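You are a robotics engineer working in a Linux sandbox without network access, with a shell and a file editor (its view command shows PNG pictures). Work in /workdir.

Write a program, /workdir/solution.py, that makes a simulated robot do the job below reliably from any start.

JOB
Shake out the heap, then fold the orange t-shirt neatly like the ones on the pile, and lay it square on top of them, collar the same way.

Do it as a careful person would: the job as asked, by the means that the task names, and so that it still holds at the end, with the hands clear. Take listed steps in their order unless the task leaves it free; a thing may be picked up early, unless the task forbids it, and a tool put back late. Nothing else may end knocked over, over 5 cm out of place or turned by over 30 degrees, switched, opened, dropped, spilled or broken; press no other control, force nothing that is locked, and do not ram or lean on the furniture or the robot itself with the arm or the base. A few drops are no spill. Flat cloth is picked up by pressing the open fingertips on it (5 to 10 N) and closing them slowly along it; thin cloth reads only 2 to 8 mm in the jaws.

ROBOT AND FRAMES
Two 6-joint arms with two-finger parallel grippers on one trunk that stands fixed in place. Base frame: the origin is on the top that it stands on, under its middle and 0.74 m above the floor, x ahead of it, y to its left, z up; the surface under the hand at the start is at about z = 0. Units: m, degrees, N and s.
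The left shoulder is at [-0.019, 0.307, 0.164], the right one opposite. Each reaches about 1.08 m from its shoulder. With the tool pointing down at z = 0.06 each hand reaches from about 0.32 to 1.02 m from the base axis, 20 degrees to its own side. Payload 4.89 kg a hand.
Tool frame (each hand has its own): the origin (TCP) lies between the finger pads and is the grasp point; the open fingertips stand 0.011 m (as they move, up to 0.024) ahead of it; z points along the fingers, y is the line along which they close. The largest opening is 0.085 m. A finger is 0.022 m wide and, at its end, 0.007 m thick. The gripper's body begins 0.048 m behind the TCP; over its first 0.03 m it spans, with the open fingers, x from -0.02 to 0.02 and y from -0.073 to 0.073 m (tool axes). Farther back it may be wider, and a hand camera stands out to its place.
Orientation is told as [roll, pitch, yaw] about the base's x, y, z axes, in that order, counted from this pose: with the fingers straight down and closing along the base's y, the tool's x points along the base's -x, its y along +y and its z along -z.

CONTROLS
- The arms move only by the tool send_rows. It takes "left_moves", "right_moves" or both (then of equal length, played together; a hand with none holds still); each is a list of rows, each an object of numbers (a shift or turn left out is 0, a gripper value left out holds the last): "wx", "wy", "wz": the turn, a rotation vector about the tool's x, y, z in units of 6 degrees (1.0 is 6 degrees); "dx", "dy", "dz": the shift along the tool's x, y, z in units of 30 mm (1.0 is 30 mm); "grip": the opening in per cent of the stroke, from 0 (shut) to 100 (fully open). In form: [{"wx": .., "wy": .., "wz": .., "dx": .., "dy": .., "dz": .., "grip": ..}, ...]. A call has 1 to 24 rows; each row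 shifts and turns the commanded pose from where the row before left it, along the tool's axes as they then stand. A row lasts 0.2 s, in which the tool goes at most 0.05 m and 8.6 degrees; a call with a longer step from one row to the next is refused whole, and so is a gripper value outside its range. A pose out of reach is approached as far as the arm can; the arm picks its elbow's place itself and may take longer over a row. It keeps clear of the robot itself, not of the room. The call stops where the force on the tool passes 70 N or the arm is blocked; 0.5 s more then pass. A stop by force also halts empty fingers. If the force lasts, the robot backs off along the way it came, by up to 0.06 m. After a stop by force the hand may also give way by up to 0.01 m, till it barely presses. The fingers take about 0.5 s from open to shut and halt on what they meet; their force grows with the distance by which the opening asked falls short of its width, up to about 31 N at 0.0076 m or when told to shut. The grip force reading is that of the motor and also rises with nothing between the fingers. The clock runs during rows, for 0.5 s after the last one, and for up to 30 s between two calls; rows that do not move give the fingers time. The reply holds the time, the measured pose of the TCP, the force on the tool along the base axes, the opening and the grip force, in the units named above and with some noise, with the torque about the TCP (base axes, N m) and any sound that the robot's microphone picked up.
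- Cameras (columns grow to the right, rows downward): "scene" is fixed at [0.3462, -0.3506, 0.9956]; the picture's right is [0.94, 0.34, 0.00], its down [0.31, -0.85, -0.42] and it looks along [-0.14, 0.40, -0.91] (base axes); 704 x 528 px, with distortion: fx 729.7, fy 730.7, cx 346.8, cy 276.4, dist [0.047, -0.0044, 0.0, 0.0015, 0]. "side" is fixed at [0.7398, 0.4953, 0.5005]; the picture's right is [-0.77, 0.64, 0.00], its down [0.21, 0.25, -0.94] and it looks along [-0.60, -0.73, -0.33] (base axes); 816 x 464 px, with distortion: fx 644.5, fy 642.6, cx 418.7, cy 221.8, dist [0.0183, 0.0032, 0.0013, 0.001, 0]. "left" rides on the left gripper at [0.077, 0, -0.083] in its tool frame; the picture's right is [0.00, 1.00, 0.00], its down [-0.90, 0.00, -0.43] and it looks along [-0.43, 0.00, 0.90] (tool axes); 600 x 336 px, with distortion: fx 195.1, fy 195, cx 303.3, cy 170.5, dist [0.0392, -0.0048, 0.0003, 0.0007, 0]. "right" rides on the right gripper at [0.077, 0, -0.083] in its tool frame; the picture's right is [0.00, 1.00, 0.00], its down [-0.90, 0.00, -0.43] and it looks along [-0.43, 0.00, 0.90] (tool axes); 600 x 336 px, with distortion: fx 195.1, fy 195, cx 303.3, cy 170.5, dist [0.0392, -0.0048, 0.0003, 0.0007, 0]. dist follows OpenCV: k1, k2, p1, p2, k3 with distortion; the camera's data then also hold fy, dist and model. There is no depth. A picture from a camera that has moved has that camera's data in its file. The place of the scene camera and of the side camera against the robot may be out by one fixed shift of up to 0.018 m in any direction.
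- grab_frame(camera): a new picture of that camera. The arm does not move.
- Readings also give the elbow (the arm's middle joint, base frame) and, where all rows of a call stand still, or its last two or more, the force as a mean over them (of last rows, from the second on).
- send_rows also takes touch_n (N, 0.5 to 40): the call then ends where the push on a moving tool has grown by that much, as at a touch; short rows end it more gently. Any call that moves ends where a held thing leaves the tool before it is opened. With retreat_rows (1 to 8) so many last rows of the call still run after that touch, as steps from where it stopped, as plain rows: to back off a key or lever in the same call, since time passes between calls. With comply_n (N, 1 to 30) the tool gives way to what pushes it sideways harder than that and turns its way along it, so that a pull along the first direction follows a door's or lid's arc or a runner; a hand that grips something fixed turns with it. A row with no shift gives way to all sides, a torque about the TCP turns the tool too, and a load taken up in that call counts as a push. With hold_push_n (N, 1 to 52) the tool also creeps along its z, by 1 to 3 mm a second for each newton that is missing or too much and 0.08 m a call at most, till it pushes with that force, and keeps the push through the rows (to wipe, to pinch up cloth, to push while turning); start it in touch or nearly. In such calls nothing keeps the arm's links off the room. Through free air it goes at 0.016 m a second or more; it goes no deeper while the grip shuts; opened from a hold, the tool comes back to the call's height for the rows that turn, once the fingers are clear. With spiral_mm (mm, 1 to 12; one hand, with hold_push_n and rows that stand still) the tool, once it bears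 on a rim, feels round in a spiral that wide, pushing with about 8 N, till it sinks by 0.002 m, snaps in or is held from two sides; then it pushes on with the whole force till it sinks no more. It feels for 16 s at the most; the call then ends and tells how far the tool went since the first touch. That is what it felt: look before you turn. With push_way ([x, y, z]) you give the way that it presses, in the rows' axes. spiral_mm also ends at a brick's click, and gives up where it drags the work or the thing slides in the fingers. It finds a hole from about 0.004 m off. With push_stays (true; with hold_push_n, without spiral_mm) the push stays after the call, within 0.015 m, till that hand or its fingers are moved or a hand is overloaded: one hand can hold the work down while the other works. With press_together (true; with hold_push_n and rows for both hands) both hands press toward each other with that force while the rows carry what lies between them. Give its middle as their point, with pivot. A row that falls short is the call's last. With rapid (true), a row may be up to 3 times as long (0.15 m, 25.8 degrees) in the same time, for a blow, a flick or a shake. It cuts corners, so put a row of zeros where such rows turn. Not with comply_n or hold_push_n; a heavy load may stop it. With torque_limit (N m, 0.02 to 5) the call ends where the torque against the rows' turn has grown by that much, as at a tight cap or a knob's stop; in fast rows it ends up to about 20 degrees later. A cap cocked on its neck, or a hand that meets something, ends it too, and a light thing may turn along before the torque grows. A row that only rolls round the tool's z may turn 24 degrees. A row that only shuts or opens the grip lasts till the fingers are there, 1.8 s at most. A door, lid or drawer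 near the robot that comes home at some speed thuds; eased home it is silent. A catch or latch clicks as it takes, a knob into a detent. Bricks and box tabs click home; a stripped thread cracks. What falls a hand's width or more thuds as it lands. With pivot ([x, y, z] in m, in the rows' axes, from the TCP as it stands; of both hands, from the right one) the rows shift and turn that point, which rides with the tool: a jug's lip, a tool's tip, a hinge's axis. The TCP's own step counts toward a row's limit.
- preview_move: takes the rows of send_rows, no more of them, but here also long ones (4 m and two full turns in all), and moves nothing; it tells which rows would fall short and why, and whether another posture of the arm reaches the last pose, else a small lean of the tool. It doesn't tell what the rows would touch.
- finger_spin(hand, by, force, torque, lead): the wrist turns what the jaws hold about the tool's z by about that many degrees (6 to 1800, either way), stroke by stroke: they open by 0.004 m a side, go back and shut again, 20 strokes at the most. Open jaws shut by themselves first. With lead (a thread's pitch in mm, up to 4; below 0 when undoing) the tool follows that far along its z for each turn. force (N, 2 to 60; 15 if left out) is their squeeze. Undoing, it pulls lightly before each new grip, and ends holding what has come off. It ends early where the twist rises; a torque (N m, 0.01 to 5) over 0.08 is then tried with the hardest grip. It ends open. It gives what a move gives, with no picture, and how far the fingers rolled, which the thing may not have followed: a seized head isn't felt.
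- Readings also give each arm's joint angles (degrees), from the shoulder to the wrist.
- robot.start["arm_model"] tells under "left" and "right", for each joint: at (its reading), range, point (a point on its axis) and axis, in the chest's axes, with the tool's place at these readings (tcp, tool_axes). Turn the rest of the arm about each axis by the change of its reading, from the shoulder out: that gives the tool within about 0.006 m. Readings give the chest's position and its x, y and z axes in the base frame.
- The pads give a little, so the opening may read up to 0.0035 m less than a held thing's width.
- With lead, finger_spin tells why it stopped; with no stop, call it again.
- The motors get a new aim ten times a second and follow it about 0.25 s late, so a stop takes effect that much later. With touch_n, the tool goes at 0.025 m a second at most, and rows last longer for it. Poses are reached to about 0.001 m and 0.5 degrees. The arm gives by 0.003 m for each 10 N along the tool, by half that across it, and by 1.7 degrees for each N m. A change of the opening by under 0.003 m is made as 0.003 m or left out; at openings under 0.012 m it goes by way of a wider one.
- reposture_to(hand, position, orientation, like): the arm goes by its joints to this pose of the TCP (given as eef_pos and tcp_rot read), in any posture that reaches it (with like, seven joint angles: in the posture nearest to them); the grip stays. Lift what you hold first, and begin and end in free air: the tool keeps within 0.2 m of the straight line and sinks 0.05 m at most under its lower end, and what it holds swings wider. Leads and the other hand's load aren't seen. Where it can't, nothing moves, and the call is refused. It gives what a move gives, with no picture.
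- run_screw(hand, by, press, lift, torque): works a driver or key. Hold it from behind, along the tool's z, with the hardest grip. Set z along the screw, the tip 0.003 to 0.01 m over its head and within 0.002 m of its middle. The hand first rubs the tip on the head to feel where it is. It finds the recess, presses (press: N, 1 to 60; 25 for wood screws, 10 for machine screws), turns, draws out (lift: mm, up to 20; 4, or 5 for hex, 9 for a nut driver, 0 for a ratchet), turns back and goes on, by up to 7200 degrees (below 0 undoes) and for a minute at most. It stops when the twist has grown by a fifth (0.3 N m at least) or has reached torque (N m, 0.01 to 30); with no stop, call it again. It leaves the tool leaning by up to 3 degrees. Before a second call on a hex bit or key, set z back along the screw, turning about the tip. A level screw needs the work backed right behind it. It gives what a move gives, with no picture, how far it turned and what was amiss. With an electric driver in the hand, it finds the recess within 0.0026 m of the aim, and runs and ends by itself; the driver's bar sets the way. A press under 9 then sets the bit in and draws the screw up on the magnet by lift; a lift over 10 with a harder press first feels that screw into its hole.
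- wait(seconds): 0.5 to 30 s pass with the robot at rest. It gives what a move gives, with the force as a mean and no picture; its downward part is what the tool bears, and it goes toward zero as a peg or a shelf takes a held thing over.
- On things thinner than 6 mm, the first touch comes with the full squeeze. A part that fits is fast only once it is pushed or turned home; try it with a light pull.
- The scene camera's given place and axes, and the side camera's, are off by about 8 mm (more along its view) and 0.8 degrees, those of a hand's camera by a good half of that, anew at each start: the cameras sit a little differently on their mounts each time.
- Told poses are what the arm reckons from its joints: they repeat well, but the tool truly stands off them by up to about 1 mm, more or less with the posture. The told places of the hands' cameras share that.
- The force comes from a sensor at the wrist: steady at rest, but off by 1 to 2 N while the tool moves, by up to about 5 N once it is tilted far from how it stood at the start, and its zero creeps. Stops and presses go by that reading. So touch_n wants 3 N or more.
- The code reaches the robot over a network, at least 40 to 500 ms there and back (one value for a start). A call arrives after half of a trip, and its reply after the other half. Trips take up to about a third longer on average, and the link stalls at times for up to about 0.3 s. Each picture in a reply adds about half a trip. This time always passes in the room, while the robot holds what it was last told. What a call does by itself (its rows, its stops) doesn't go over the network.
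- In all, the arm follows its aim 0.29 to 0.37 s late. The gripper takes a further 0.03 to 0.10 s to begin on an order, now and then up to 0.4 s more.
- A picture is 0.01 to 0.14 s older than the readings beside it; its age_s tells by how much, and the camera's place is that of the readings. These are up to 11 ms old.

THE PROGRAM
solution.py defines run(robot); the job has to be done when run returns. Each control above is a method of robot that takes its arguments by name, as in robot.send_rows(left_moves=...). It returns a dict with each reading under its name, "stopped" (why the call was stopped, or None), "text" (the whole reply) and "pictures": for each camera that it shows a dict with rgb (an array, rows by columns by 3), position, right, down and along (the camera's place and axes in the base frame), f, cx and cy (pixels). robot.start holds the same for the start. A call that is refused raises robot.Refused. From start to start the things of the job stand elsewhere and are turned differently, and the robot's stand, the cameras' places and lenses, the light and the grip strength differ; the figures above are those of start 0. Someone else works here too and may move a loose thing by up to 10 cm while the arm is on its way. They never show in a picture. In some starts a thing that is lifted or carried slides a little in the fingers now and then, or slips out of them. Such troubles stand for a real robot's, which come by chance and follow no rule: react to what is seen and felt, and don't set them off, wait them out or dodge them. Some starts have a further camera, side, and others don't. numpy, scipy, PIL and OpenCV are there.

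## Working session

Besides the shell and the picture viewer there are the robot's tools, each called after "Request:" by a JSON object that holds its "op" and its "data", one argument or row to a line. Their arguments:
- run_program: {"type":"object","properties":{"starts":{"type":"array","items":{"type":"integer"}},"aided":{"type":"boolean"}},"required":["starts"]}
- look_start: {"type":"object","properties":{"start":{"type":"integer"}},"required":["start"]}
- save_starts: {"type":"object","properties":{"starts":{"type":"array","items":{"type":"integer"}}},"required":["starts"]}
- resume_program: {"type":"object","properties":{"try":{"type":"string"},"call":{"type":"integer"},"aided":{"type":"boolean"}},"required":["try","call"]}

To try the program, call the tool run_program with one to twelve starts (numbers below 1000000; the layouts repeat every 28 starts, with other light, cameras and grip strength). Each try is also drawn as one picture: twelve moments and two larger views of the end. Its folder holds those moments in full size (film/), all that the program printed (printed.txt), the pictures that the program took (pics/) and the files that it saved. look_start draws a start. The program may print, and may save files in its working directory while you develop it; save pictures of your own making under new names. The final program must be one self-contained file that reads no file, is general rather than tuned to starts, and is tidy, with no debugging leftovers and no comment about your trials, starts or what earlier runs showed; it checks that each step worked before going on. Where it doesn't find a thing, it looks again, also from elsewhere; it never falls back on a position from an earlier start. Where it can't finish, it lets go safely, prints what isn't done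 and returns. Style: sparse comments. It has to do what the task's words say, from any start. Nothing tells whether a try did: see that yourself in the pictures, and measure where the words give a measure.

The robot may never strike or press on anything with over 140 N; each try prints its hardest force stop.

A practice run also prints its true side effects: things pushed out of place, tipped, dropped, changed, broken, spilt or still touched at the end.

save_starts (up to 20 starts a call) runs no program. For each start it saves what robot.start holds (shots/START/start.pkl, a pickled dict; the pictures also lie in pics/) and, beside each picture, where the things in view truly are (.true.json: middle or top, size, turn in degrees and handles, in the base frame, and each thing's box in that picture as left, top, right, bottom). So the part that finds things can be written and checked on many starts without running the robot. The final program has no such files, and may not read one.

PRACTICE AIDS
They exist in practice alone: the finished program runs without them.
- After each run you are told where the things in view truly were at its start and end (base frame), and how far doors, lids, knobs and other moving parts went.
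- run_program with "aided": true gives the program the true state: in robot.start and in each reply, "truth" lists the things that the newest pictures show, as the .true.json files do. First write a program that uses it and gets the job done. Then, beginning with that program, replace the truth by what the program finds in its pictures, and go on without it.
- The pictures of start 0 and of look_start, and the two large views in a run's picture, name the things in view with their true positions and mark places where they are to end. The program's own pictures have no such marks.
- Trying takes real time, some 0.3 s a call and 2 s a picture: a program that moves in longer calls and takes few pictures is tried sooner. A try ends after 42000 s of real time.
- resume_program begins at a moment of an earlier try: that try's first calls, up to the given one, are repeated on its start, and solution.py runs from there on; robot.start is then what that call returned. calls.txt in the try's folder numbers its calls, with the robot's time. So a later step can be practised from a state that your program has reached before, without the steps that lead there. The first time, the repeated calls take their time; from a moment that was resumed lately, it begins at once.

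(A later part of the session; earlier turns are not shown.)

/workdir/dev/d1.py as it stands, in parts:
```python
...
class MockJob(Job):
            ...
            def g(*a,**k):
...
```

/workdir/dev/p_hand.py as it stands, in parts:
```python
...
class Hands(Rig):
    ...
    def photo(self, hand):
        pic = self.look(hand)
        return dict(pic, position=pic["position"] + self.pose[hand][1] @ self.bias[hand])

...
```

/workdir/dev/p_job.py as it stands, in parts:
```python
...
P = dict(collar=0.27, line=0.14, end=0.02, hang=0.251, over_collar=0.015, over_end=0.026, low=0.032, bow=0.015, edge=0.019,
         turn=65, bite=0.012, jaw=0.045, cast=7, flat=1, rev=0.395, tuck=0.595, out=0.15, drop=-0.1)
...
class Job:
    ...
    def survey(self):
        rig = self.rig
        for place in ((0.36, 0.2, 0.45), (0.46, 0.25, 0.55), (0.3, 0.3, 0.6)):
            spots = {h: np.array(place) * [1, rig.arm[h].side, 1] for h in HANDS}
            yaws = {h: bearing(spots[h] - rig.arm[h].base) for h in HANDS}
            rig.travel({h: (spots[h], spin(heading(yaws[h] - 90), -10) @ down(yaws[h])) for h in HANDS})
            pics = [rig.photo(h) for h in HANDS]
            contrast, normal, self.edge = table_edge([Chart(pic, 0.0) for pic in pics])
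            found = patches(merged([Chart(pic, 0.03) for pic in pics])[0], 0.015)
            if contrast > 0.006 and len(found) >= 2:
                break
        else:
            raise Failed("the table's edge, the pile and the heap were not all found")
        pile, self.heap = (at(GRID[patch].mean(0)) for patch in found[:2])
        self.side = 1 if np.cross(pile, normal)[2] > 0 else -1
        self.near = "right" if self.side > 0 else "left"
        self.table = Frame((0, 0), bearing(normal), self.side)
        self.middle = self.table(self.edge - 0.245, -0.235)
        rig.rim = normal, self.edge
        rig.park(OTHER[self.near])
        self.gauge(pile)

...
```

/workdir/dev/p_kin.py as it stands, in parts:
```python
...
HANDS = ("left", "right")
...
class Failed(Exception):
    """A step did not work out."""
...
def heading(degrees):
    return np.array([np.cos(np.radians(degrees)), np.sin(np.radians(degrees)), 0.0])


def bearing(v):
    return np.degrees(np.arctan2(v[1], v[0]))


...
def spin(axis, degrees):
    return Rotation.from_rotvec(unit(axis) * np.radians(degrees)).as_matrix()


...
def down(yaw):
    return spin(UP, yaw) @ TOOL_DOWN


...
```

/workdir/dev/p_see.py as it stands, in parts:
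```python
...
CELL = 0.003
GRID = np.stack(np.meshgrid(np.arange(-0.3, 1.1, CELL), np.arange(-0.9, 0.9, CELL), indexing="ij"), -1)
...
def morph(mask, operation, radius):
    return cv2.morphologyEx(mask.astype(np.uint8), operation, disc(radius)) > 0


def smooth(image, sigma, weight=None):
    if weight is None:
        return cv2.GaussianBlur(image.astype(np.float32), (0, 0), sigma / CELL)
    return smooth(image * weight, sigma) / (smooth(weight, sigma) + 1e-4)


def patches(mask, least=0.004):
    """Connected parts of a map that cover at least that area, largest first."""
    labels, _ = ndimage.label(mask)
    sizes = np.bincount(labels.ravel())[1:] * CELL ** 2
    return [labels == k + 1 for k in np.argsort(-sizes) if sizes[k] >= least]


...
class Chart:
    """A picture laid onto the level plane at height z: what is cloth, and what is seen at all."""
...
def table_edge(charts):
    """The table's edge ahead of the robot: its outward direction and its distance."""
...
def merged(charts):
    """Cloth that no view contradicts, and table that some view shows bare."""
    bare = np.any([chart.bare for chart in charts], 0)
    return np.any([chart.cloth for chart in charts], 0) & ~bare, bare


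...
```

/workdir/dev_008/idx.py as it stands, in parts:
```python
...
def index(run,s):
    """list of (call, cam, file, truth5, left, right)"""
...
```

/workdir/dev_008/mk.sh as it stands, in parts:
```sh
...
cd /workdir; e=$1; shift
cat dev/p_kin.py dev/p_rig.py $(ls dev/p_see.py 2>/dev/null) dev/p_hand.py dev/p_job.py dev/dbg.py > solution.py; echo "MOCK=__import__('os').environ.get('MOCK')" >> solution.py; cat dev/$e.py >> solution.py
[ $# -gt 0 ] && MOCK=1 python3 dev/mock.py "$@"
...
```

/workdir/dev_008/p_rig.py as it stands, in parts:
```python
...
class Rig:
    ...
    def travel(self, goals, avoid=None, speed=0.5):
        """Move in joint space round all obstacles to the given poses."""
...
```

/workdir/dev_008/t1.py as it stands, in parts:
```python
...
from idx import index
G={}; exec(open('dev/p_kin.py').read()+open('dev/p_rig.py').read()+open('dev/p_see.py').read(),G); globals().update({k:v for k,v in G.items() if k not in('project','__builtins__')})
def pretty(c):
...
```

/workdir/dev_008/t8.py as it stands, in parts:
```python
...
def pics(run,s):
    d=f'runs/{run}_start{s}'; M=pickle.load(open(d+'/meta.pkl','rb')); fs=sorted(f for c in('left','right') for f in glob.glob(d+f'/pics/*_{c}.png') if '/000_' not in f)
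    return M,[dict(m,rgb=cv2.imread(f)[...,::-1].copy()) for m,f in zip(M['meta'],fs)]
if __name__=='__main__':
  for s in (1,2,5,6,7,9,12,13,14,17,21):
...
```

Request:
{"op": "run_program", "data": {
  "starts": [1124,1152,1017,1018,1019,1020,1021,1022,1023,1024,1025,1026],
  "aided": true
}}

```text
start 1124: the program ran to its end; ended at 10 s after 9 calls; force stops 0; side effects: none; picture: runs/010_start1124/film.png
truly, at the start (base frame, m): orange t-shirt middle [0.194, 0.149, 0.044], its own corners (two of the hem, then the upper outer ends) [[0.122, 0.21, 0.004], [0.215, 0.155, 0.002], [0.048, 0.117, 0.012], [0.187, 0.24, 0.001]], the middle of its top edge [0.249, 0.049, 0.005], 12% lying open; folded orange t-shirt middle [0.441, 0.491, 0.029], turned 67.0 degrees; folded orange t-shirt middle [0.442, 0.491, 0.009], turned 64.0 degrees
truly, at the end (base frame, m): orange t-shirt middle [0.194, 0.149, 0.044], its own corners (two of the hem, then the upper outer ends) [[0.122, 0.21, 0.004], [0.215, 0.155, 0.002], [0.048, 0.117, 0.012], [0.187, 0.24, 0.001]], the middle of its top edge [0.249, 0.049, 0.005], 12% lying open
None t=6 survey@6: pose out of reach ['survey:900', 'gauge:916', 'view:694']; FAILED Failed('pose out of reach')

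start 1152: the program ran to its end; ended at 8 s after 9 calls; force stops 0; side effects: none; picture: runs/010_start1152/film.png
truly, at the start (base frame, m): orange t-shirt middle [0.194, 0.149, 0.044], its own corners (two of the hem, then the upper outer ends) [[0.122, 0.21, 0.004], [0.215, 0.155, 0.002], [0.048, 0.117, 0.012], [0.187, 0.24, 0.001]], the middle of its top edge [0.249, 0.049, 0.005], 12% lying open; folded orange t-shirt middle [0.441, 0.491, 0.029], turned 67.0 degrees; folded orange t-shirt middle [0.442, 0.491, 0.009], turned 64.0 degrees
truly, at the end (base frame, m): orange t-shirt middle [0.194, 0.149, 0.044], its own corners (two of the hem, then the upper outer ends) [[0.122, 0.21, 0.004], [0.215, 0.155, 0.002], [0.048, 0.117, 0.012], [0.187, 0.24, 0.001]], the middle of its top edge [0.249, 0.049, 0.005], 12% lying open
None t=5 survey@6: pose out of reach ['survey:900', 'gauge:916', 'view:694']; FAILED Failed('pose out of reach')

start 1017: the program ran to its end; ended at 17 s after 11 calls; force stops 0; side effects: none; picture: runs/010_start1017/film.png
truly, at the start (base frame, m): orange t-shirt middle [0.22, -0.123, 0.044], its own corners (two of the hem, then the upper outer ends) [[0.28, -0.051, 0.004], [0.225, -0.144, 0.002], [0.188, 0.022, 0.012], [0.311, -0.116, 0.001]], the middle of its top edge [0.12, -0.178, 0.005], 12% lying open; folded orange t-shirt middle [0.601, -0.354, 0.029], turned -48.0 degrees; folded orange t-shirt middle [0.606, -0.351, 0.009], turned -51.0 degrees
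truly, at the end (base frame, m): orange t-shirt middle [0.22, -0.123, 0.044], its own corners (two of the hem, then the upper outer ends) [[0.28, -0.051, 0.004], [0.225, -0.144, 0.002], [0.188, 0.022, 0.012], [0.311, -0.116, 0.001]], the middle of its top edge [0.12, -0.178, 0.005], 12% lying open; folded orange t-shirt middle [0.601, -0.354, 0.029], turned -48.0 degrees; folded orange t-shirt middle [0.606, -0.351, 0.009], turned -51.0 degrees
None t=13 edge 45.0 0.447 top 0.040 pile [ 0.599 -0.356] 41.6; FAILED RuntimeError('stop')

start 1018: the program ran to its end; ended at 13 s after 11 calls; force stops 0; side effects: none; picture: runs/010_start1018/film.png
truly, at the start (base frame, m): orange t-shirt middle [0.22, -0.052, 0.044], its own corners (two of the hem, then the upper outer ends) [[0.28, 0.02, 0.004], [0.225, -0.073, 0.002], [0.188, 0.093, 0.012], [0.311, -0.046, 0.001]], the middle of its top edge [0.12, -0.108, 0.005], 12% lying open; folded orange t-shirt middle [0.55, -0.34, 0.029], turned -47.0 degrees; folded orange t-shirt middle [0.552, -0.336, 0.009], turned -49.0 degrees
truly, at the end (base frame, m): orange t-shirt middle [0.22, -0.052, 0.044], its own corners (two of the hem, then the upper outer ends) [[0.28, 0.02, 0.004], [0.225, -0.073, 0.002], [0.188, 0.093, 0.012], [0.311, -0.046, 0.001]], the middle of its top edge [0.12, -0.108, 0.005], 12% lying open; folded orange t-shirt middle [0.55, -0.34, 0.029], turned -47.0 degrees; folded orange t-shirt middle [0.552, -0.336, 0.009], turned -49.0 degrees
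None t=11 edge 45.5 0.501 top 0.034 pile [ 0.549 -0.343] 43.1; FAILED RuntimeError('stop')

start 1019: the program ran to its end; ended at 14 s after 11 calls; force stops 0; side effects: none; picture: runs/010_start1019/film.png
truly, at the start (base frame, m): orange t-shirt middle [0.22, -0.123, 0.044], its own corners (two of the hem, then the upper outer ends) [[0.28, -0.051, 0.004], [0.225, -0.144, 0.002], [0.188, 0.022, 0.012], [0.311, -0.116, 0.001]], the middle of its top edge [0.12, -0.178, 0.005], 12% lying open; folded orange t-shirt middle [0.558, -0.395, 0.029], turned -44.0 degrees; folded orange t-shirt middle [0.559, -0.388, 0.009], turned -47.0 degrees
truly, at the end (base frame, m): orange t-shirt middle [0.22, -0.123, 0.044], its own corners (two of the hem, then the upper outer ends) [[0.28, -0.051, 0.004], [0.225, -0.144, 0.002], [0.188, 0.022, 0.012], [0.311, -0.116, 0.001]], the middle of its top edge [0.12, -0.178, 0.005], 12% lying open; folded orange t-shirt middle [0.558, -0.395, 0.029], turned -44.0 degrees; folded orange t-shirt middle [0.559, -0.388, 0.009], turned -47.0 degrees
None t=12 edge 45.0 0.453 top 0.033 pile [ 0.557 -0.398] 45.8; FAILED RuntimeError('stop')

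start 1020: the program ran to its end; ended at 13 s after 11 calls; force stops 0; side effects: none; picture: runs/010_start1020/film.png
truly, at the start (base frame, m): orange t-shirt middle [0.22, -0.123, 0.044], its own corners (two of the hem, then the upper outer ends) [[0.28, -0.051, 0.004], [0.225, -0.144, 0.002], [0.188, 0.022, 0.012], [0.311, -0.116, 0.001]], the middle of its top edge [0.12, -0.178, 0.005], 12% lying open; folded orange t-shirt middle [0.548, -0.371, 0.029], turned -23.0 degrees; folded orange t-shirt middle [0.548, -0.373, 0.009], turned -25.0 degrees
truly, at the end (base frame, m): orange t-shirt middle [0.22, -0.123, 0.044], its own corners (two of the hem, then the upper outer ends) [[0.28, -0.051, 0.004], [0.225, -0.144, 0.002], [0.188, 0.022, 0.012], [0.311, -0.116, 0.001]], the middle of its top edge [0.12, -0.178, 0.005], 12% lying open; folded orange t-shirt middle [0.548, -0.371, 0.029], turned -23.0 degrees; folded orange t-shirt middle [0.548, -0.373, 0.009], turned -25.0 degrees
None t=11 edge 45.0 0.444 top 0.035 pile [ 0.546 -0.374] 67.0; FAILED RuntimeError('stop')

start 1021: the program ran to its end; ended at 14 s after 11 calls; force stops 0; side effects: none; picture: runs/010_start1021/film.png
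truly, at the start (base frame, m): orange t-shirt middle [0.22, -0.123, 0.044], its own corners (two of the hem, then the upper outer ends) [[0.28, -0.051, 0.004], [0.225, -0.144, 0.002], [0.188, 0.022, 0.012], [0.311, -0.116, 0.001]], the middle of its top edge [0.12, -0.178, 0.005], 12% lying open; folded orange t-shirt middle [0.559, -0.296, 0.029], turned -36.0 degrees; folded orange t-shirt middle [0.552, -0.285, 0.009], turned -39.0 degrees
truly, at the end (base frame, m): orange t-shirt middle [0.22, -0.123, 0.044], its own corners (two of the hem, then the upper outer ends) [[0.28, -0.051, 0.004], [0.225, -0.144, 0.002], [0.188, 0.022, 0.012], [0.311, -0.116, 0.001]], the middle of its top edge [0.12, -0.178, 0.005], 12% lying open; folded orange t-shirt middle [0.559, -0.296, 0.029], turned -36.0 degrees; folded orange t-shirt middle [0.552, -0.285, 0.009], turned -39.0 degrees
None t=12 edge 45.0 0.453 top 0.030 pile [ 0.557 -0.299] 52.9; FAILED RuntimeError('stop')

start 1022: the program ran to its end; ended at 14 s after 11 calls; force stops 0; side effects: none; picture: runs/010_start1022/film.png
truly, at the start (base frame, m): orange t-shirt middle [0.22, -0.123, 0.044], its own corners (two of the hem, then the upper outer ends) [[0.28, -0.051, 0.004], [0.225, -0.144, 0.002], [0.188, 0.022, 0.012], [0.311, -0.116, 0.001]], the middle of its top edge [0.12, -0.178, 0.005], 12% lying open; folded orange t-shirt middle [0.576, -0.345, 0.029], turned -35.0 degrees; folded orange t-shirt middle [0.569, -0.335, 0.009], turned -38.0 degrees
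truly, at the end (base frame, m): orange t-shirt middle [0.22, -0.123, 0.044], its own corners (two of the hem, then the upper outer ends) [[0.28, -0.051, 0.004], [0.225, -0.144, 0.002], [0.188, 0.022, 0.012], [0.311, -0.116, 0.001]], the middle of its top edge [0.12, -0.178, 0.005], 12% lying open; folded orange t-shirt middle [0.576, -0.345, 0.029], turned -35.0 degrees; folded orange t-shirt middle [0.569, -0.335, 0.009], turned -38.0 degrees
None t=12 edge 45.5 0.444 top 0.031 pile [ 0.574 -0.347] 54.8; FAILED RuntimeError('stop')

start 1023: the program ran to its end; ended at 17 s after 11 calls; force stops 0; side effects: none; picture: runs/010_start1023/film.png
truly, at the start (base frame, m): orange t-shirt middle [0.22, -0.052, 0.044], its own corners (two of the hem, then the upper outer ends) [[0.28, 0.02, 0.004], [0.225, -0.073, 0.002], [0.188, 0.093, 0.012], [0.311, -0.046, 0.001]], the middle of its top edge [0.12, -0.108, 0.005], 12% lying open; folded orange t-shirt middle [0.573, -0.236, 0.029], turned -52.0 degrees; folded orange t-shirt middle [0.576, -0.233, 0.009], turned -55.0 degrees
truly, at the end (base frame, m): orange t-shirt middle [0.22, -0.052, 0.044], its own corners (two of the hem, then the upper outer ends) [[0.28, 0.02, 0.004], [0.225, -0.073, 0.002], [0.188, 0.093, 0.012], [0.311, -0.046, 0.001]], the middle of its top edge [0.12, -0.108, 0.005], 12% lying open; folded orange t-shirt middle [0.573, -0.236, 0.029], turned -52.0 degrees; folded orange t-shirt middle [0.576, -0.233, 0.009], turned -55.0 degrees
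None t=14 edge 44.0 0.501 top 0.031 pile [ 0.571 -0.24 ] 36.4; FAILED RuntimeError('stop')

start 1024: the program ran to its end; ended at 15 s after 11 calls; force stops 0; side effects: none; picture: runs/010_start1024/film.png
truly, at the start (base frame, m): orange t-shirt middle [0.22, -0.123, 0.044], its own corners (two of the hem, then the upper outer ends) [[0.28, -0.051, 0.004], [0.225, -0.144, 0.002], [0.188, 0.022, 0.012], [0.311, -0.116, 0.001]], the middle of its top edge [0.12, -0.178, 0.005], 12% lying open; folded orange t-shirt middle [0.607, -0.373, 0.029], turned -34.0 degrees; folded orange t-shirt middle [0.601, -0.364, 0.009], turned -36.0 degrees
truly, at the end (base frame, m): orange t-shirt middle [0.22, -0.123, 0.044], its own corners (two of the hem, then the upper outer ends) [[0.28, -0.051, 0.004], [0.225, -0.144, 0.002], [0.188, 0.022, 0.012], [0.311, -0.116, 0.001]], the middle of its top edge [0.12, -0.178, 0.005], 12% lying open; folded orange t-shirt middle [0.607, -0.373, 0.029], turned -34.0 degrees; folded orange t-shirt middle [0.601, -0.364, 0.009], turned -36.0 degrees
None t=12 edge 46.5 0.444 top 0.042 pile [ 0.605 -0.375] 55.4; FAILED RuntimeError('stop')

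start 1025: the program ran to its end; ended at 16 s after 11 calls; force stops 0; side effects: none; picture: runs/010_start1025/film.png
truly, at the start (base frame, m): orange t-shirt middle [0.22, -0.123, 0.044], its own corners (two of the hem, then the upper outer ends) [[0.28, -0.051, 0.004], [0.225, -0.144, 0.002], [0.188, 0.022, 0.012], [0.311, -0.116, 0.001]], the middle of its top edge [0.12, -0.178, 0.005], 12% lying open; folded orange t-shirt middle [0.555, -0.355, 0.029], turned -26.0 degrees; folded orange t-shirt middle [0.553, -0.354, 0.009], turned -28.0 degrees
truly, at the end (base frame, m): orange t-shirt middle [0.22, -0.123, 0.044], its own corners (two of the hem, then the upper outer ends) [[0.28, -0.051, 0.004], [0.225, -0.144, 0.002], [0.188, 0.022, 0.012], [0.311, -0.116, 0.001]], the middle of its top edge [0.12, -0.178, 0.005], 12% lying open; folded orange t-shirt middle [0.555, -0.355, 0.029], turned -26.0 degrees; folded orange t-shirt middle [0.553, -0.354, 0.009], turned -28.0 degrees
None t=14 edge 44.5 0.450 top 0.030 pile [ 0.554 -0.359] 63.7; FAILED RuntimeError('stop')

start 1026: the program ran to its end; ended at 15 s after 11 calls; force stops 0; side effects: none; picture: runs/010_start1026/film.png
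truly, at the start (base frame, m): orange t-shirt middle [0.22, -0.123, 0.044], its own corners (two of the hem, then the upper outer ends) [[0.28, -0.051, 0.004], [0.225, -0.144, 0.002], [0.188, 0.022, 0.012], [0.311, -0.116, 0.001]], the middle of its top edge [0.12, -0.178, 0.005], 12% lying open; folded orange t-shirt middle [0.587, -0.366, 0.029], turned -24.0 degrees; folded orange t-shirt middle [0.587, -0.367, 0.009], turned -26.0 degrees
truly, at the end (base frame, m): orange t-shirt middle [0.22, -0.123, 0.044], its own corners (two of the hem, then the upper outer ends) [[0.28, -0.051, 0.004], [0.225, -0.144, 0.002], [0.188, 0.022, 0.012], [0.311, -0.116, 0.001]], the middle of its top edge [0.12, -0.178, 0.005], 12% lying open; folded orange t-shirt middle [0.587, -0.366, 0.029], turned -24.0 degrees; folded orange t-shirt middle [0.587, -0.367, 0.009], turned -26.0 degrees
None t=12 edge 45.0 0.450 top 0.033 pile [ 0.586 -0.369] 65.7; FAILED RuntimeError('stop')
```

Request:
{"op": "run_program", "data": {
  "starts": [1027,1028,1029,1030,1031,1032,1033,1034,1035,1036,1037,1038],
  "aided": true
}}

```text
start 1027: the program ran to its end; ended at 14 s after 11 calls; force stops 0; side effects: none; picture: runs/011_start1027/film.png
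truly, at the start (base frame, m): orange t-shirt middle [0.22, -0.123, 0.044], its own corners (two of the hem, then the upper outer ends) [[0.28, -0.051, 0.004], [0.225, -0.144, 0.002], [0.188, 0.022, 0.012], [0.311, -0.116, 0.001]], the middle of its top edge [0.12, -0.178, 0.005], 12% lying open; folded orange t-shirt middle [0.571, -0.303, 0.029], turned -42.0 degrees; folded orange t-shirt middle [0.569, -0.296, 0.009], turned -45.0 degrees
truly, at the end (base frame, m): orange t-shirt middle [0.22, -0.123, 0.044], its own corners (two of the hem, then the upper outer ends) [[0.28, -0.051, 0.004], [0.225, -0.144, 0.002], [0.188, 0.022, 0.012], [0.311, -0.116, 0.001]], the middle of its top edge [0.12, -0.178, 0.005], 12% lying open; folded orange t-shirt middle [0.571, -0.303, 0.029], turned -42.0 degrees; folded orange t-shirt middle [0.569, -0.296, 0.009], turned -45.0 degrees
None t=11 edge 45.5 0.450 top 0.032 pile [ 0.569 -0.305] 47.2; FAILED RuntimeError('stop')

start 1028: the program ran to its end; ended at 16 s after 11 calls; force stops 0; side effects: none; picture: runs/011_start1028/film.png
truly, at the start (base frame, m): orange t-shirt middle [0.22, -0.123, 0.044], its own corners (two of the hem, then the upper outer ends) [[0.28, -0.051, 0.004], [0.225, -0.144, 0.002], [0.188, 0.022, 0.012], [0.311, -0.116, 0.001]], the middle of its top edge [0.12, -0.178, 0.005], 12% lying open; folded orange t-shirt middle [0.58, -0.344, 0.029], turned -32.0 degrees; folded orange t-shirt middle [0.574, -0.336, 0.009], turned -35.0 degrees
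truly, at the end (base frame, m): orange t-shirt middle [0.22, -0.123, 0.044], its own corners (two of the hem, then the upper outer ends) [[0.28, -0.051, 0.004], [0.225, -0.144, 0.002], [0.188, 0.022, 0.012], [0.311, -0.116, 0.001]], the middle of its top edge [0.12, -0.178, 0.005], 12% lying open; folded orange t-shirt middle [0.58, -0.344, 0.029], turned -32.0 degrees; folded orange t-shirt middle [0.574, -0.336, 0.009], turned -35.0 degrees
None t=13 edge 43.5 0.453 top 0.029 pile [ 0.578 -0.346] 57.5; FAILED RuntimeError('stop')

start 1029: the program ran to its end; ended at 17 s after 11 calls; force stops 0; side effects: none; picture: runs/011_start1029/film.png
truly, at the start (base frame, m): orange t-shirt middle [0.22, -0.123, 0.044], its own corners (two of the hem, then the upper outer ends) [[0.28, -0.051, 0.004], [0.225, -0.144, 0.002], [0.188, 0.022, 0.012], [0.311, -0.116, 0.001]], the middle of its top edge [0.12, -0.178, 0.005], 12% lying open; folded orange t-shirt middle [0.559, -0.315, 0.029], turned -34.0 degrees; folded orange t-shirt middle [0.552, -0.306, 0.009], turned -37.0 degrees
truly, at the end (base frame, m): orange t-shirt middle [0.22, -0.123, 0.044], its own corners (two of the hem, then the upper outer ends) [[0.28, -0.051, 0.004], [0.225, -0.144, 0.002], [0.188, 0.022, 0.012], [0.311, -0.116, 0.001]], the middle of its top edge [0.12, -0.178, 0.005], 12% lying open; folded orange t-shirt middle [0.559, -0.315, 0.029], turned -34.0 degrees; folded orange t-shirt middle [0.552, -0.306, 0.009], turned -37.0 degrees
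None t=14 edge 45.5 0.453 top 0.036 pile [ 0.558 -0.318] 55.7; FAILED RuntimeError('stop')

start 1030: the program ran to its end; ended at 13 s after 11 calls; force stops 0; side effects: none; picture: runs/011_start1030/film.png
truly, at the start (base frame, m): orange t-shirt middle [0.22, -0.123, 0.044], its own corners (two of the hem, then the upper outer ends) [[0.28, -0.051, 0.004], [0.225, -0.144, 0.002], [0.188, 0.022, 0.012], [0.311, -0.116, 0.001]], the middle of its top edge [0.12, -0.178, 0.005], 12% lying open; folded orange t-shirt middle [0.575, -0.382, 0.029], turned -51.0 degrees; folded orange t-shirt middle [0.579, -0.379, 0.009], turned -54.0 degrees
truly, at the end (base frame, m): orange t-shirt middle [0.22, -0.123, 0.044], its own corners (two of the hem, then the upper outer ends) [[0.28, -0.051, 0.004], [0.225, -0.144, 0.002], [0.188, 0.022, 0.012], [0.311, -0.116, 0.001]], the middle of its top edge [0.12, -0.178, 0.005], 12% lying open; folded orange t-shirt middle [0.575, -0.382, 0.029], turned -51.0 degrees; folded orange t-shirt middle [0.579, -0.379, 0.009], turned -54.0 degrees
None t=11 edge 45.0 0.453 top 0.035 pile [ 0.573 -0.384] 38.2; FAILED RuntimeError('stop')

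start 1031: the program ran to its end; ended at 15 s after 11 calls; force stops 0; side effects: none; picture: runs/011_start1031/film.png
truly, at the start (base frame, m): orange t-shirt middle [0.22, -0.123, 0.044], its own corners (two of the hem, then the upper outer ends) [[0.28, -0.051, 0.004], [0.225, -0.144, 0.002], [0.188, 0.022, 0.012], [0.311, -0.116, 0.001]], the middle of its top edge [0.12, -0.178, 0.005], 12% lying open; folded orange t-shirt middle [0.574, -0.291, 0.029], turned -50.0 degrees; folded orange t-shirt middle [0.579, -0.289, 0.009], turned -52.0 degrees
truly, at the end (base frame, m): orange t-shirt middle [0.22, -0.123, 0.044], its own corners (two of the hem, then the upper outer ends) [[0.28, -0.051, 0.004], [0.225, -0.144, 0.002], [0.188, 0.022, 0.012], [0.311, -0.116, 0.001]], the middle of its top edge [0.12, -0.178, 0.005], 12% lying open; folded orange t-shirt middle [0.574, -0.291, 0.029], turned -50.0 degrees; folded orange t-shirt middle [0.579, -0.289, 0.009], turned -52.0 degrees
None t=12 edge 46.0 0.450 top 0.046 pile [ 0.573 -0.296] 40.5; FAILED RuntimeError('stop')

start 1032: the program ran to its end; ended at 13 s after 11 calls; force stops 0; side effects: none; picture: runs/011_start1032/film.png
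truly, at the start (base frame, m): orange t-shirt middle [0.22, -0.123, 0.044], its own corners (two of the hem, then the upper outer ends) [[0.28, -0.051, 0.004], [0.225, -0.144, 0.002], [0.188, 0.022, 0.012], [0.311, -0.116, 0.001]], the middle of its top edge [0.12, -0.178, 0.005], 12% lying open; folded orange t-shirt middle [0.577, -0.398, 0.029], turned -35.0 degrees; folded orange t-shirt middle [0.57, -0.388, 0.009], turned -37.0 degrees
truly, at the end (base frame, m): orange t-shirt middle [0.22, -0.123, 0.044], its own corners (two of the hem, then the upper outer ends) [[0.28, -0.051, 0.004], [0.225, -0.144, 0.002], [0.188, 0.022, 0.012], [0.311, -0.116, 0.001]], the middle of its top edge [0.12, -0.178, 0.005], 12% lying open; folded orange t-shirt middle [0.577, -0.398, 0.029], turned -35.0 degrees; folded orange t-shirt middle [0.57, -0.388, 0.009], turned -37.0 degrees
None t=11 edge 45.5 0.447 top 0.034 pile [ 0.576 -0.401] 55.2; FAILED RuntimeError('stop')

start 1033: the program ran to its end; ended at 16 s after 11 calls; force stops 0; side effects: none; picture: runs/011_start1033/film.png
truly, at the start (base frame, m): orange t-shirt middle [0.22, -0.123, 0.044], its own corners (two of the hem, then the upper outer ends) [[0.28, -0.051, 0.004], [0.225, -0.144, 0.002], [0.188, 0.022, 0.012], [0.311, -0.116, 0.001]], the middle of its top edge [0.12, -0.178, 0.005], 12% lying open; folded orange t-shirt middle [0.521, -0.393, 0.029], turned -37.0 degrees; folded orange t-shirt middle [0.515, -0.383, 0.009], turned -40.0 degrees
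truly, at the end (base frame, m): orange t-shirt middle [0.22, -0.123, 0.044], its own corners (two of the hem, then the upper outer ends) [[0.28, -0.051, 0.004], [0.225, -0.144, 0.002], [0.188, 0.022, 0.012], [0.311, -0.116, 0.001]], the middle of its top edge [0.12, -0.178, 0.005], 12% lying open; folded orange t-shirt middle [0.521, -0.393, 0.029], turned -37.0 degrees; folded orange t-shirt middle [0.515, -0.383, 0.009], turned -40.0 degrees
None t=13 edge 45.0 0.447 top 0.029 pile [ 0.519 -0.396] 52.3; FAILED RuntimeError('stop')

start 1034: the program ran to its end; ended at 15 s after 11 calls; force stops 0; side effects: none; picture: runs/011_start1034/film.png
truly, at the start (base frame, m): orange t-shirt middle [0.22, -0.052, 0.044], its own corners (two of the hem, then the upper outer ends) [[0.28, 0.02, 0.004], [0.225, -0.073, 0.002], [0.188, 0.093, 0.012], [0.311, -0.046, 0.001]], the middle of its top edge [0.12, -0.108, 0.005], 12% lying open; folded orange t-shirt middle [0.578, -0.254, 0.029], turned -33.0 degrees; folded orange t-shirt middle [0.572, -0.246, 0.009], turned -35.0 degrees
truly, at the end (base frame, m): orange t-shirt middle [0.22, -0.052, 0.044], its own corners (two of the hem, then the upper outer ends) [[0.28, 0.02, 0.004], [0.225, -0.073, 0.002], [0.188, 0.093, 0.012], [0.311, -0.046, 0.001]], the middle of its top edge [0.12, -0.108, 0.005], 12% lying open; folded orange t-shirt middle [0.578, -0.254, 0.029], turned -33.0 degrees; folded orange t-shirt middle [0.572, -0.246, 0.009], turned -35.0 degrees
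None t=12 edge 45.0 0.489 top 0.028 pile [ 0.577 -0.258] 57.3; FAILED RuntimeError('stop')

start 1035: the program ran to its end; ended at 14 s after 11 calls; force stops 0; side effects: none; picture: runs/011_start1035/film.png
truly, at the start (base frame, m): orange t-shirt middle [0.22, -0.123, 0.044], its own corners (two of the hem, then the upper outer ends) [[0.28, -0.051, 0.004], [0.225, -0.144, 0.002], [0.188, 0.022, 0.012], [0.311, -0.116, 0.001]], the middle of its top edge [0.12, -0.178, 0.005], 12% lying open; folded orange t-shirt middle [0.566, -0.374, 0.029], turned -46.0 degrees; folded orange t-shirt middle [0.568, -0.369, 0.009], turned -48.0 degrees
truly, at the end (base frame, m): orange t-shirt middle [0.22, -0.123, 0.044], its own corners (two of the hem, then the upper outer ends) [[0.28, -0.051, 0.004], [0.225, -0.144, 0.002], [0.188, 0.022, 0.012], [0.311, -0.116, 0.001]], the middle of its top edge [0.12, -0.178, 0.005], 12% lying open; folded orange t-shirt middle [0.566, -0.374, 0.029], turned -46.0 degrees; folded orange t-shirt middle [0.568, -0.369, 0.009], turned -48.0 degrees
None t=12 edge 44.5 0.441 top 0.036 pile [ 0.564 -0.377] 43.8; FAILED RuntimeError('stop')

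start 1036: the program ran to its end; ended at 21 s after 11 calls; force stops 0; side effects: none; picture: runs/011_start1036/film.png
truly, at the start (base frame, m): orange t-shirt middle [0.22, -0.123, 0.044], its own corners (two of the hem, then the upper outer ends) [[0.28, -0.051, 0.004], [0.225, -0.144, 0.002], [0.188, 0.022, 0.012], [0.311, -0.116, 0.001]], the middle of its top edge [0.12, -0.178, 0.005], 12% lying open; folded orange t-shirt middle [0.578, -0.368, 0.029], turned -49.0 degrees; folded orange t-shirt middle [0.583, -0.366, 0.009], turned -52.0 degrees
truly, at the end (base frame, m): orange t-shirt middle [0.22, -0.123, 0.044], its own corners (two of the hem, then the upper outer ends) [[0.28, -0.051, 0.004], [0.225, -0.144, 0.002], [0.188, 0.022, 0.012], [0.311, -0.116, 0.001]], the middle of its top edge [0.12, -0.178, 0.005], 12% lying open; folded orange t-shirt middle [0.578, -0.368, 0.029], turned -49.0 degrees; folded orange t-shirt middle [0.583, -0.366, 0.009], turned -52.0 degrees
None t=16 edge 45.0 0.444 top 0.034 pile [ 0.575 -0.369] 40.5; FAILED RuntimeError('stop')

start 1037: the program ran to its end; ended at 15 s after 11 calls; force stops 0; side effects: none; picture: runs/011_start1037/film.png
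truly, at the start (base frame, m): orange t-shirt middle [0.22, -0.123, 0.044], its own corners (two of the hem, then the upper outer ends) [[0.28, -0.051, 0.004], [0.225, -0.144, 0.002], [0.188, 0.022, 0.012], [0.311, -0.116, 0.001]], the middle of its top edge [0.12, -0.178, 0.005], 12% lying open; folded orange t-shirt middle [0.548, -0.406, 0.029], turned -34.0 degrees; folded orange t-shirt middle [0.541, -0.397, 0.009], turned -37.0 degrees
truly, at the end (base frame, m): orange t-shirt middle [0.22, -0.123, 0.044], its own corners (two of the hem, then the upper outer ends) [[0.28, -0.051, 0.004], [0.225, -0.144, 0.002], [0.188, 0.022, 0.012], [0.311, -0.116, 0.001]], the middle of its top edge [0.12, -0.178, 0.005], 12% lying open; folded orange t-shirt middle [0.548, -0.406, 0.029], turned -34.0 degrees; folded orange t-shirt middle [0.541, -0.397, 0.009], turned -37.0 degrees
None t=12 edge 45.0 0.444 top 0.031 pile [ 0.545 -0.408] 55.7; FAILED RuntimeError('stop')

start 1038: the program ran to its end; ended at 14 s after 11 calls; force stops 0; side effects: none; picture: runs/011_start1038/film.png
truly, at the start (base frame, m): orange t-shirt middle [0.22, -0.052, 0.044], its own corners (two of the hem, then the upper outer ends) [[0.28, 0.02, 0.004], [0.225, -0.073, 0.002], [0.188, 0.093, 0.012], [0.311, -0.046, 0.001]], the middle of its top edge [0.12, -0.108, 0.005], 12% lying open; folded orange t-shirt middle [0.589, -0.248, 0.029], turned -30.0 degrees; folded orange t-shirt middle [0.585, -0.243, 0.009], turned -32.0 degrees
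truly, at the end (base frame, m): orange t-shirt middle [0.22, -0.052, 0.044], its own corners (two of the hem, then the upper outer ends) [[0.28, 0.02, 0.004], [0.225, -0.073, 0.002], [0.188, 0.093, 0.012], [0.311, -0.046, 0.001]], the middle of its top edge [0.12, -0.108, 0.005], 12% lying open; folded orange t-shirt middle [0.589, -0.248, 0.029], turned -30.0 degrees; folded orange t-shirt middle [0.585, -0.243, 0.009], turned -32.0 degrees
None t=12 edge 44.5 0.498 top 0.033 pile [ 0.588 -0.251] 59.8; FAILED RuntimeError('stop')
```

```bash
cd /workdir
cat > dev/t9.py <<'E'
import sys,time
from t8 import *
D=[]
for d in sorted(glob.glob('runs/00[89]_start*')+glob.glob('runs/01[01]_start*')):
    run,s=d[5:8],int(d.split('start')[1])
    try: M,ps=pics(run,s)
    except Exception as e: print(d,e); continue
    ps=[p for p in ps if p['who'][0] in('survey','<listcomp>') or p['who'][:2]==['survey','g']][:4]
    D.append((s,ps))
def edge2(charts,sig=0.005,kc=1.5,seg=0.2,clip=0.01):
    near=(np.linalg.norm(GRID,axis=2)<0.85)&(GRID[...,0]>0.05)
    near[1::2]=False
    maps=[]
    for c in charts:
        clear=morph(c.bare,cv2.MORPH_ERODE,0.015)
        maps.append(([[g[near]*clear[near] for g in np.gradient(smooth(m,sig))] for m in (np.log(c.light+10),kc*np.log((c.red+10)/(c.blue+10)))],clear[near]))
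    res=[]; xy=GRID[near]
    for angle in np.arange(-80,80.1,1.0):
        n=heading(angle); bins=np.clip((xy@n[:2]/CELL).round().astype(int),0,None)
        steps=[]
        for ms,clear in maps:
            cnt=np.bincount(bins,clear,300); cnt=ndimage.gaussian_filter1d(cnt,1.5)+30
            st=[ndimage.gaussian_filter1d(np.bincount(bins,np.clip(gx*n[0]+gy*n[1],-clip,clip),300),1.5)/cnt for gx,gy in ms]
            steps.append(np.hypot(*st))
        sc=np.sort(steps,0)[-2]+0.2*np.mean(steps,0)
        res.append(sc[90:260])
    return np.array(res)
if __name__=='__main__':
  for s,ps in D:
    ta=-45 if s%28==4 else 45; E=.5 if s%28 in(2,3,10,15,26) else .45
    o=[]
    for sel in ([ps[:2]]+([ps[2:4],ps] if len(ps)>2 else [])):
        R=edge2([Chart(p,0.) for p in sel]); A,K=np.meshgrid(np.arange(-80,80.1,1.0),(90+np.arange(170))*CELL,indexing='ij')
        ok=(abs(A-ta)<6)&(abs(K-E)<.04); i=np.unravel_index(np.where(ok,R,0).argmax(),R.shape); j=np.unravel_index(np.where(~ok,R,0).argmax(),R.shape)
        o.append('%.0f %.3f %.4f | %.0f %.2f %.4f'%(A[i]-ta,K[i]-E,R[i],A[j],K[j],R[j]))
    print(s,'   ##  '.join(o))
E
time python3 dev/t9.py
```

```text
0 0 0.003 0.0070 | 41 0.49 0.0038
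10 0 0.004 0.0108 | 39 0.56 0.0044
15 0 0.001 0.0105 | 39 0.56 0.0043
18 0 -0.003 0.0095 | 36 0.53 0.0035
19 0 -0.006 0.0109 | 36 0.53 0.0038
20 0 -0.003 0.0110 | 35 0.52 0.0038
22 1 -0.009 0.0111 | 49 0.41 0.0036
23 0 -0.009 0.0116 | 37 0.52 0.0035
25 0 -0.012 0.0103 | 49 0.41 0.0040
3 1 -0.008 0.0085 | 39 0.56 0.0047
4 0 0.006 0.0070 | 63 0.47 0.0043   ##  0 0.006 0.0078 | 65 0.46 0.0046   ##  0 0.003 0.0085 | 66 0.46 0.0052
8 0 0.000 0.0106 | 40 0.49 0.0037
1008 0 -0.003 0.0104 | 59 0.47 0.0035
1009 0 0.000 0.0108 | 40 0.49 0.0035
1010 0 -0.002 0.0109 | 39 0.56 0.0044
1011 0 0.001 0.0093 | 39 0.56 0.0040
1012 -1 0.006 0.0052 | 63 0.48 0.0041   ##  0 0.009 0.0042 | 65 0.47 0.0044   ##  0 0.006 0.0074 | 66 0.46 0.0048
1013 -1 0.003 0.0098 | 49 0.41 0.0042
1014 0 -0.006 0.0109 | 49 0.41 0.0036
1015 0 0.003 0.0114 | 41 0.49 0.0040
1016 0 -0.003 0.0096 | 35 0.52 0.0036
1040 0 -0.003 0.0065 | -11 0.28 0.0046   ##  0 0.000 0.0056 | 65 0.47 0.0050   ##  0 -0.006 0.0074 | 66 0.46 0.0053
1068 0 -0.003 0.0055 | -11 0.27 0.0044   ##  0 -0.006 0.0064 | 65 0.47 0.0053   ##  -1 -0.018 0.0083 | 66 0.47 0.0055
1096 0 0.000 0.0075 | -12 0.27 0.0045   ##  0 0.003 0.0067 | -33 0.32 0.0048   ##  0 0.000 0.0080 | 66 0.46 0.0050
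1017 0 -0.003 0.0104 | 36 0.53 0.0038
1018 0 0.004 0.0103 | 39 0.56 0.0042
1019 0 0.003 0.0099 | 36 0.53 0.0039
1020 0 -0.006 0.0107 | 49 0.41 0.0040
1021 0 0.003 0.0107 | -76 0.49 0.0036
1022 0 -0.003 0.0102 | 45 0.63 0.0062
1023 0 -0.002 0.0076 | 39 0.56 0.0042
1024 0 0.003 0.0067 | 40 0.49 0.0040
1025 -1 0.003 0.0098 | 36 0.53 0.0035
1026 0 0.000 0.0112 | 40 0.49 0.0035
1124 0 -0.003 0.0070 | -20 0.27 0.0039   ##  0 0.000 0.0064 | 65 0.47 0.0048   ##  0 0.003 0.0085 | 66 0.46 0.0050
1152 1 -0.009 0.0064 | -11 0.27 0.0043   ##  0 -0.015 0.0062 | 66 0.46 0.0046   ##  0 -0.009 0.0087 | -34 0.29 0.0054
1027 0 0.000 0.0092 | 36 0.53 0.0036
1028 0 -0.003 0.0068 | 36 0.52 0.0032
1029 0 0.003 0.0090 | 40 0.49 0.0035
1030 0 0.003 0.0096 | -80 0.48 0.0039
1031 0 0.006 0.0084 | 40 0.50 0.0037
1032 0 0.000 0.0106 | 40 0.49 0.0037
1033 0 0.000 0.0096 | 35 0.53 0.0039
1034 0 -0.008 0.0116 | 38 0.55 0.0043
1035 -1 -0.006 0.0092 | 36 0.52 0.0038
1036 0 -0.006 0.0103 | -80 0.48 0.0035
1037 0 -0.003 0.0110 | 36 0.53 0.0038
1038 0 -0.002 0.0109 | 39 0.56 0.0041
real	0m24.182s
user	0m22.323s
sys	0m1.318s
```

```bash
cd /workdir && python3 - <<'E'
import re
s=open('dev/p_see.py').read()
m=re.search(r'def table_edge\(.*?(?=\n\nclass Frame)',s,re.S)
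s=s[:m.start()]+'''def table_edge(charts, inside):
    """The table's edge beyond the given places: how well it stands out, its outward direction and its distance."""
    near = (np.linalg.norm(GRID, axis=2) < 0.85) & (GRID[..., 0] > 0.05)
    views = []
    for chart in charts:
        clear = morph(chart.bare, cv2.MORPH_ERODE, 0.015)[near]
        tones = np.log(chart.light + 10), 1.5 * np.log((chart.red + 10) / (chart.blue + 10))
        views.append((clear, [np.dstack(np.gradient(smooth(tone, 0.005)))[near] * clear[:, None] for tone in tones]))
    places, distances, best = GRID[near], np.arange(300) * CELL, (0.0, None, None)
    for angle in range(-80, 81):
        normal = heading(angle)[:2]
        bins = np.clip((places @ normal / CELL).round().astype(int), 0, None)

        def total(values):
            return ndimage.gaussian_filter1d(np.bincount(bins, values, 300), 1.5)

        steps = [np.hypot(*(total(np.clip(slope @ normal, -0.01, 0.01)) for slope in slopes)) / (total(clear) + 30)
                 for clear, slopes in views]
        score = np.sort(steps, 0)[-2] + 0.2 * np.mean(steps, 0)
        score *= (distances > max((inside @ normal).max(), 0.3)) & (distances < 0.75)
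        best = max(best, (score.max(), heading(angle), distances[score.argmax()]), key=lambda b: b[0])
    return best
'''+s[m.end():]
open('dev/p_see.py','w').write(s)
s=open('dev/p_job.py').read()
a=s.index('        rig = self.rig\n        for place in ((0.36'); b=s.index('        pile, self.heap =')
s=s[:a]+'''        rig, pics = self.rig, []
        for place in ((0.36, 0.2, 0.45), (0.46, 0.25, 0.55), (0.3, 0.3, 0.6)):
            spots = {h: np.array(place) * [1, rig.arm[h].side, 1] for h in HANDS}
            yaws = {h: bearing(spots[h] - rig.arm[h].base) for h in HANDS}
            rig.travel({h: (spots[h], spin(heading(yaws[h] - 90), -10) @ down(yaws[h])) for h in HANDS})
            pics += [rig.photo(h) for h in HANDS]
            found = patches(merged([Chart(pic, 0.03) for pic in pics[-2:]])[0], 0.015)
            if len(found) >= 2:
                contrast, normal, self.edge = table_edge([Chart(pic, 0.0) for pic in pics], GRID[found[0] | found[1]])
                if contrast > 0.006:
                    break
        else:
            raise Failed("the table's edge, the pile and the heap were not all found")
'''+s[b:]
open('dev/p_job.py','w').write(s)
E
cat > /tmp/t10.py <<'E'
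import sys; sys.path.insert(0,'dev')
from t9 import *
for s,ps in D:
    ta=-45 if s%28==4 else 45; E=.5 if s%28 in(2,3,10,15,26) else .45
    for n in range(2,len(ps)+1,2):
        f=patches(merged([Chart(p,.03) for p in ps[n-2:n]])[0],.015)
        c,nm,e=table_edge([Chart(p,0.) for p in ps[:n]],GRID[f[0]|f[1]])
        print('%d:%d %.0f %.0f %.0f'%(s,n,c*1e4,bearing(nm)-ta,(e-E)*1e3),end=' | ')
E
time python3 /tmp/t10.py
```

```text
0:2 76 0 3 | 10:2 120 0 4 | 15:2 115 0 1 | 18:2 104 0 0 | 19:2 119 0 -6 | 20:2 121 0 0 | 22:2 124 0 -3 | 23:2 126 0 -9 | 25:2 112 0 -12 | 3:2 93 1 -8 | 4:2 77 0 6 | 4:4 93 0 3 | 8:2 118 0 0 | 1008:2 114 0 -3 | 1009:2 119 0 0 | 1010:2 121 0 -2 | 1011:2 102 0 1 | 1012:2 58 -1 6 | 1012:4 80 0 6 | 1013:2 109 0 -3 | 1014:2 122 0 -6 | 1015:2 125 0 3 | 1016:2 105 0 -3 | 1040:2 73 0 -3 | 1040:4 83 0 0 | 1068:2 61 0 -3 | 1068:4 91 -1 -18 | 1096:2 82 0 0 | 1096:4 89 0 0 | 1017:2 114 0 -3 | 1018:2 113 0 4 | 1019:2 110 0 3 | 1020:2 119 0 -6 | 1021:2 119 0 3 | 1022:2 114 0 -3 | 1023:2 85 0 -2 | 1024:2 73 1 -3 | 1025:2 110 -1 3 | 1026:2 123 0 0 | 1124:2 77 0 -3 | 1124:4 93 0 3 | 1152:2 72 1 -9 | 1152:4 95 0 -9 | 1027:2 101 0 0 | 1028:2 77 0 -3 | 1029:2 98 0 3 | 1030:2 107 0 3 | 1031:2 91 0 6 | 1032:2 116 0 0 | 1033:2 106 0 0 | 1034:2 128 0 -8 | 1035:2 102 -1 -6 | 1036:2 115 0 -3 | 1037:2 123 0 -3 | 1038:2 121 0 -2 | 
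real	0m40.018s
user	0m36.732s
sys	0m2.172s
```

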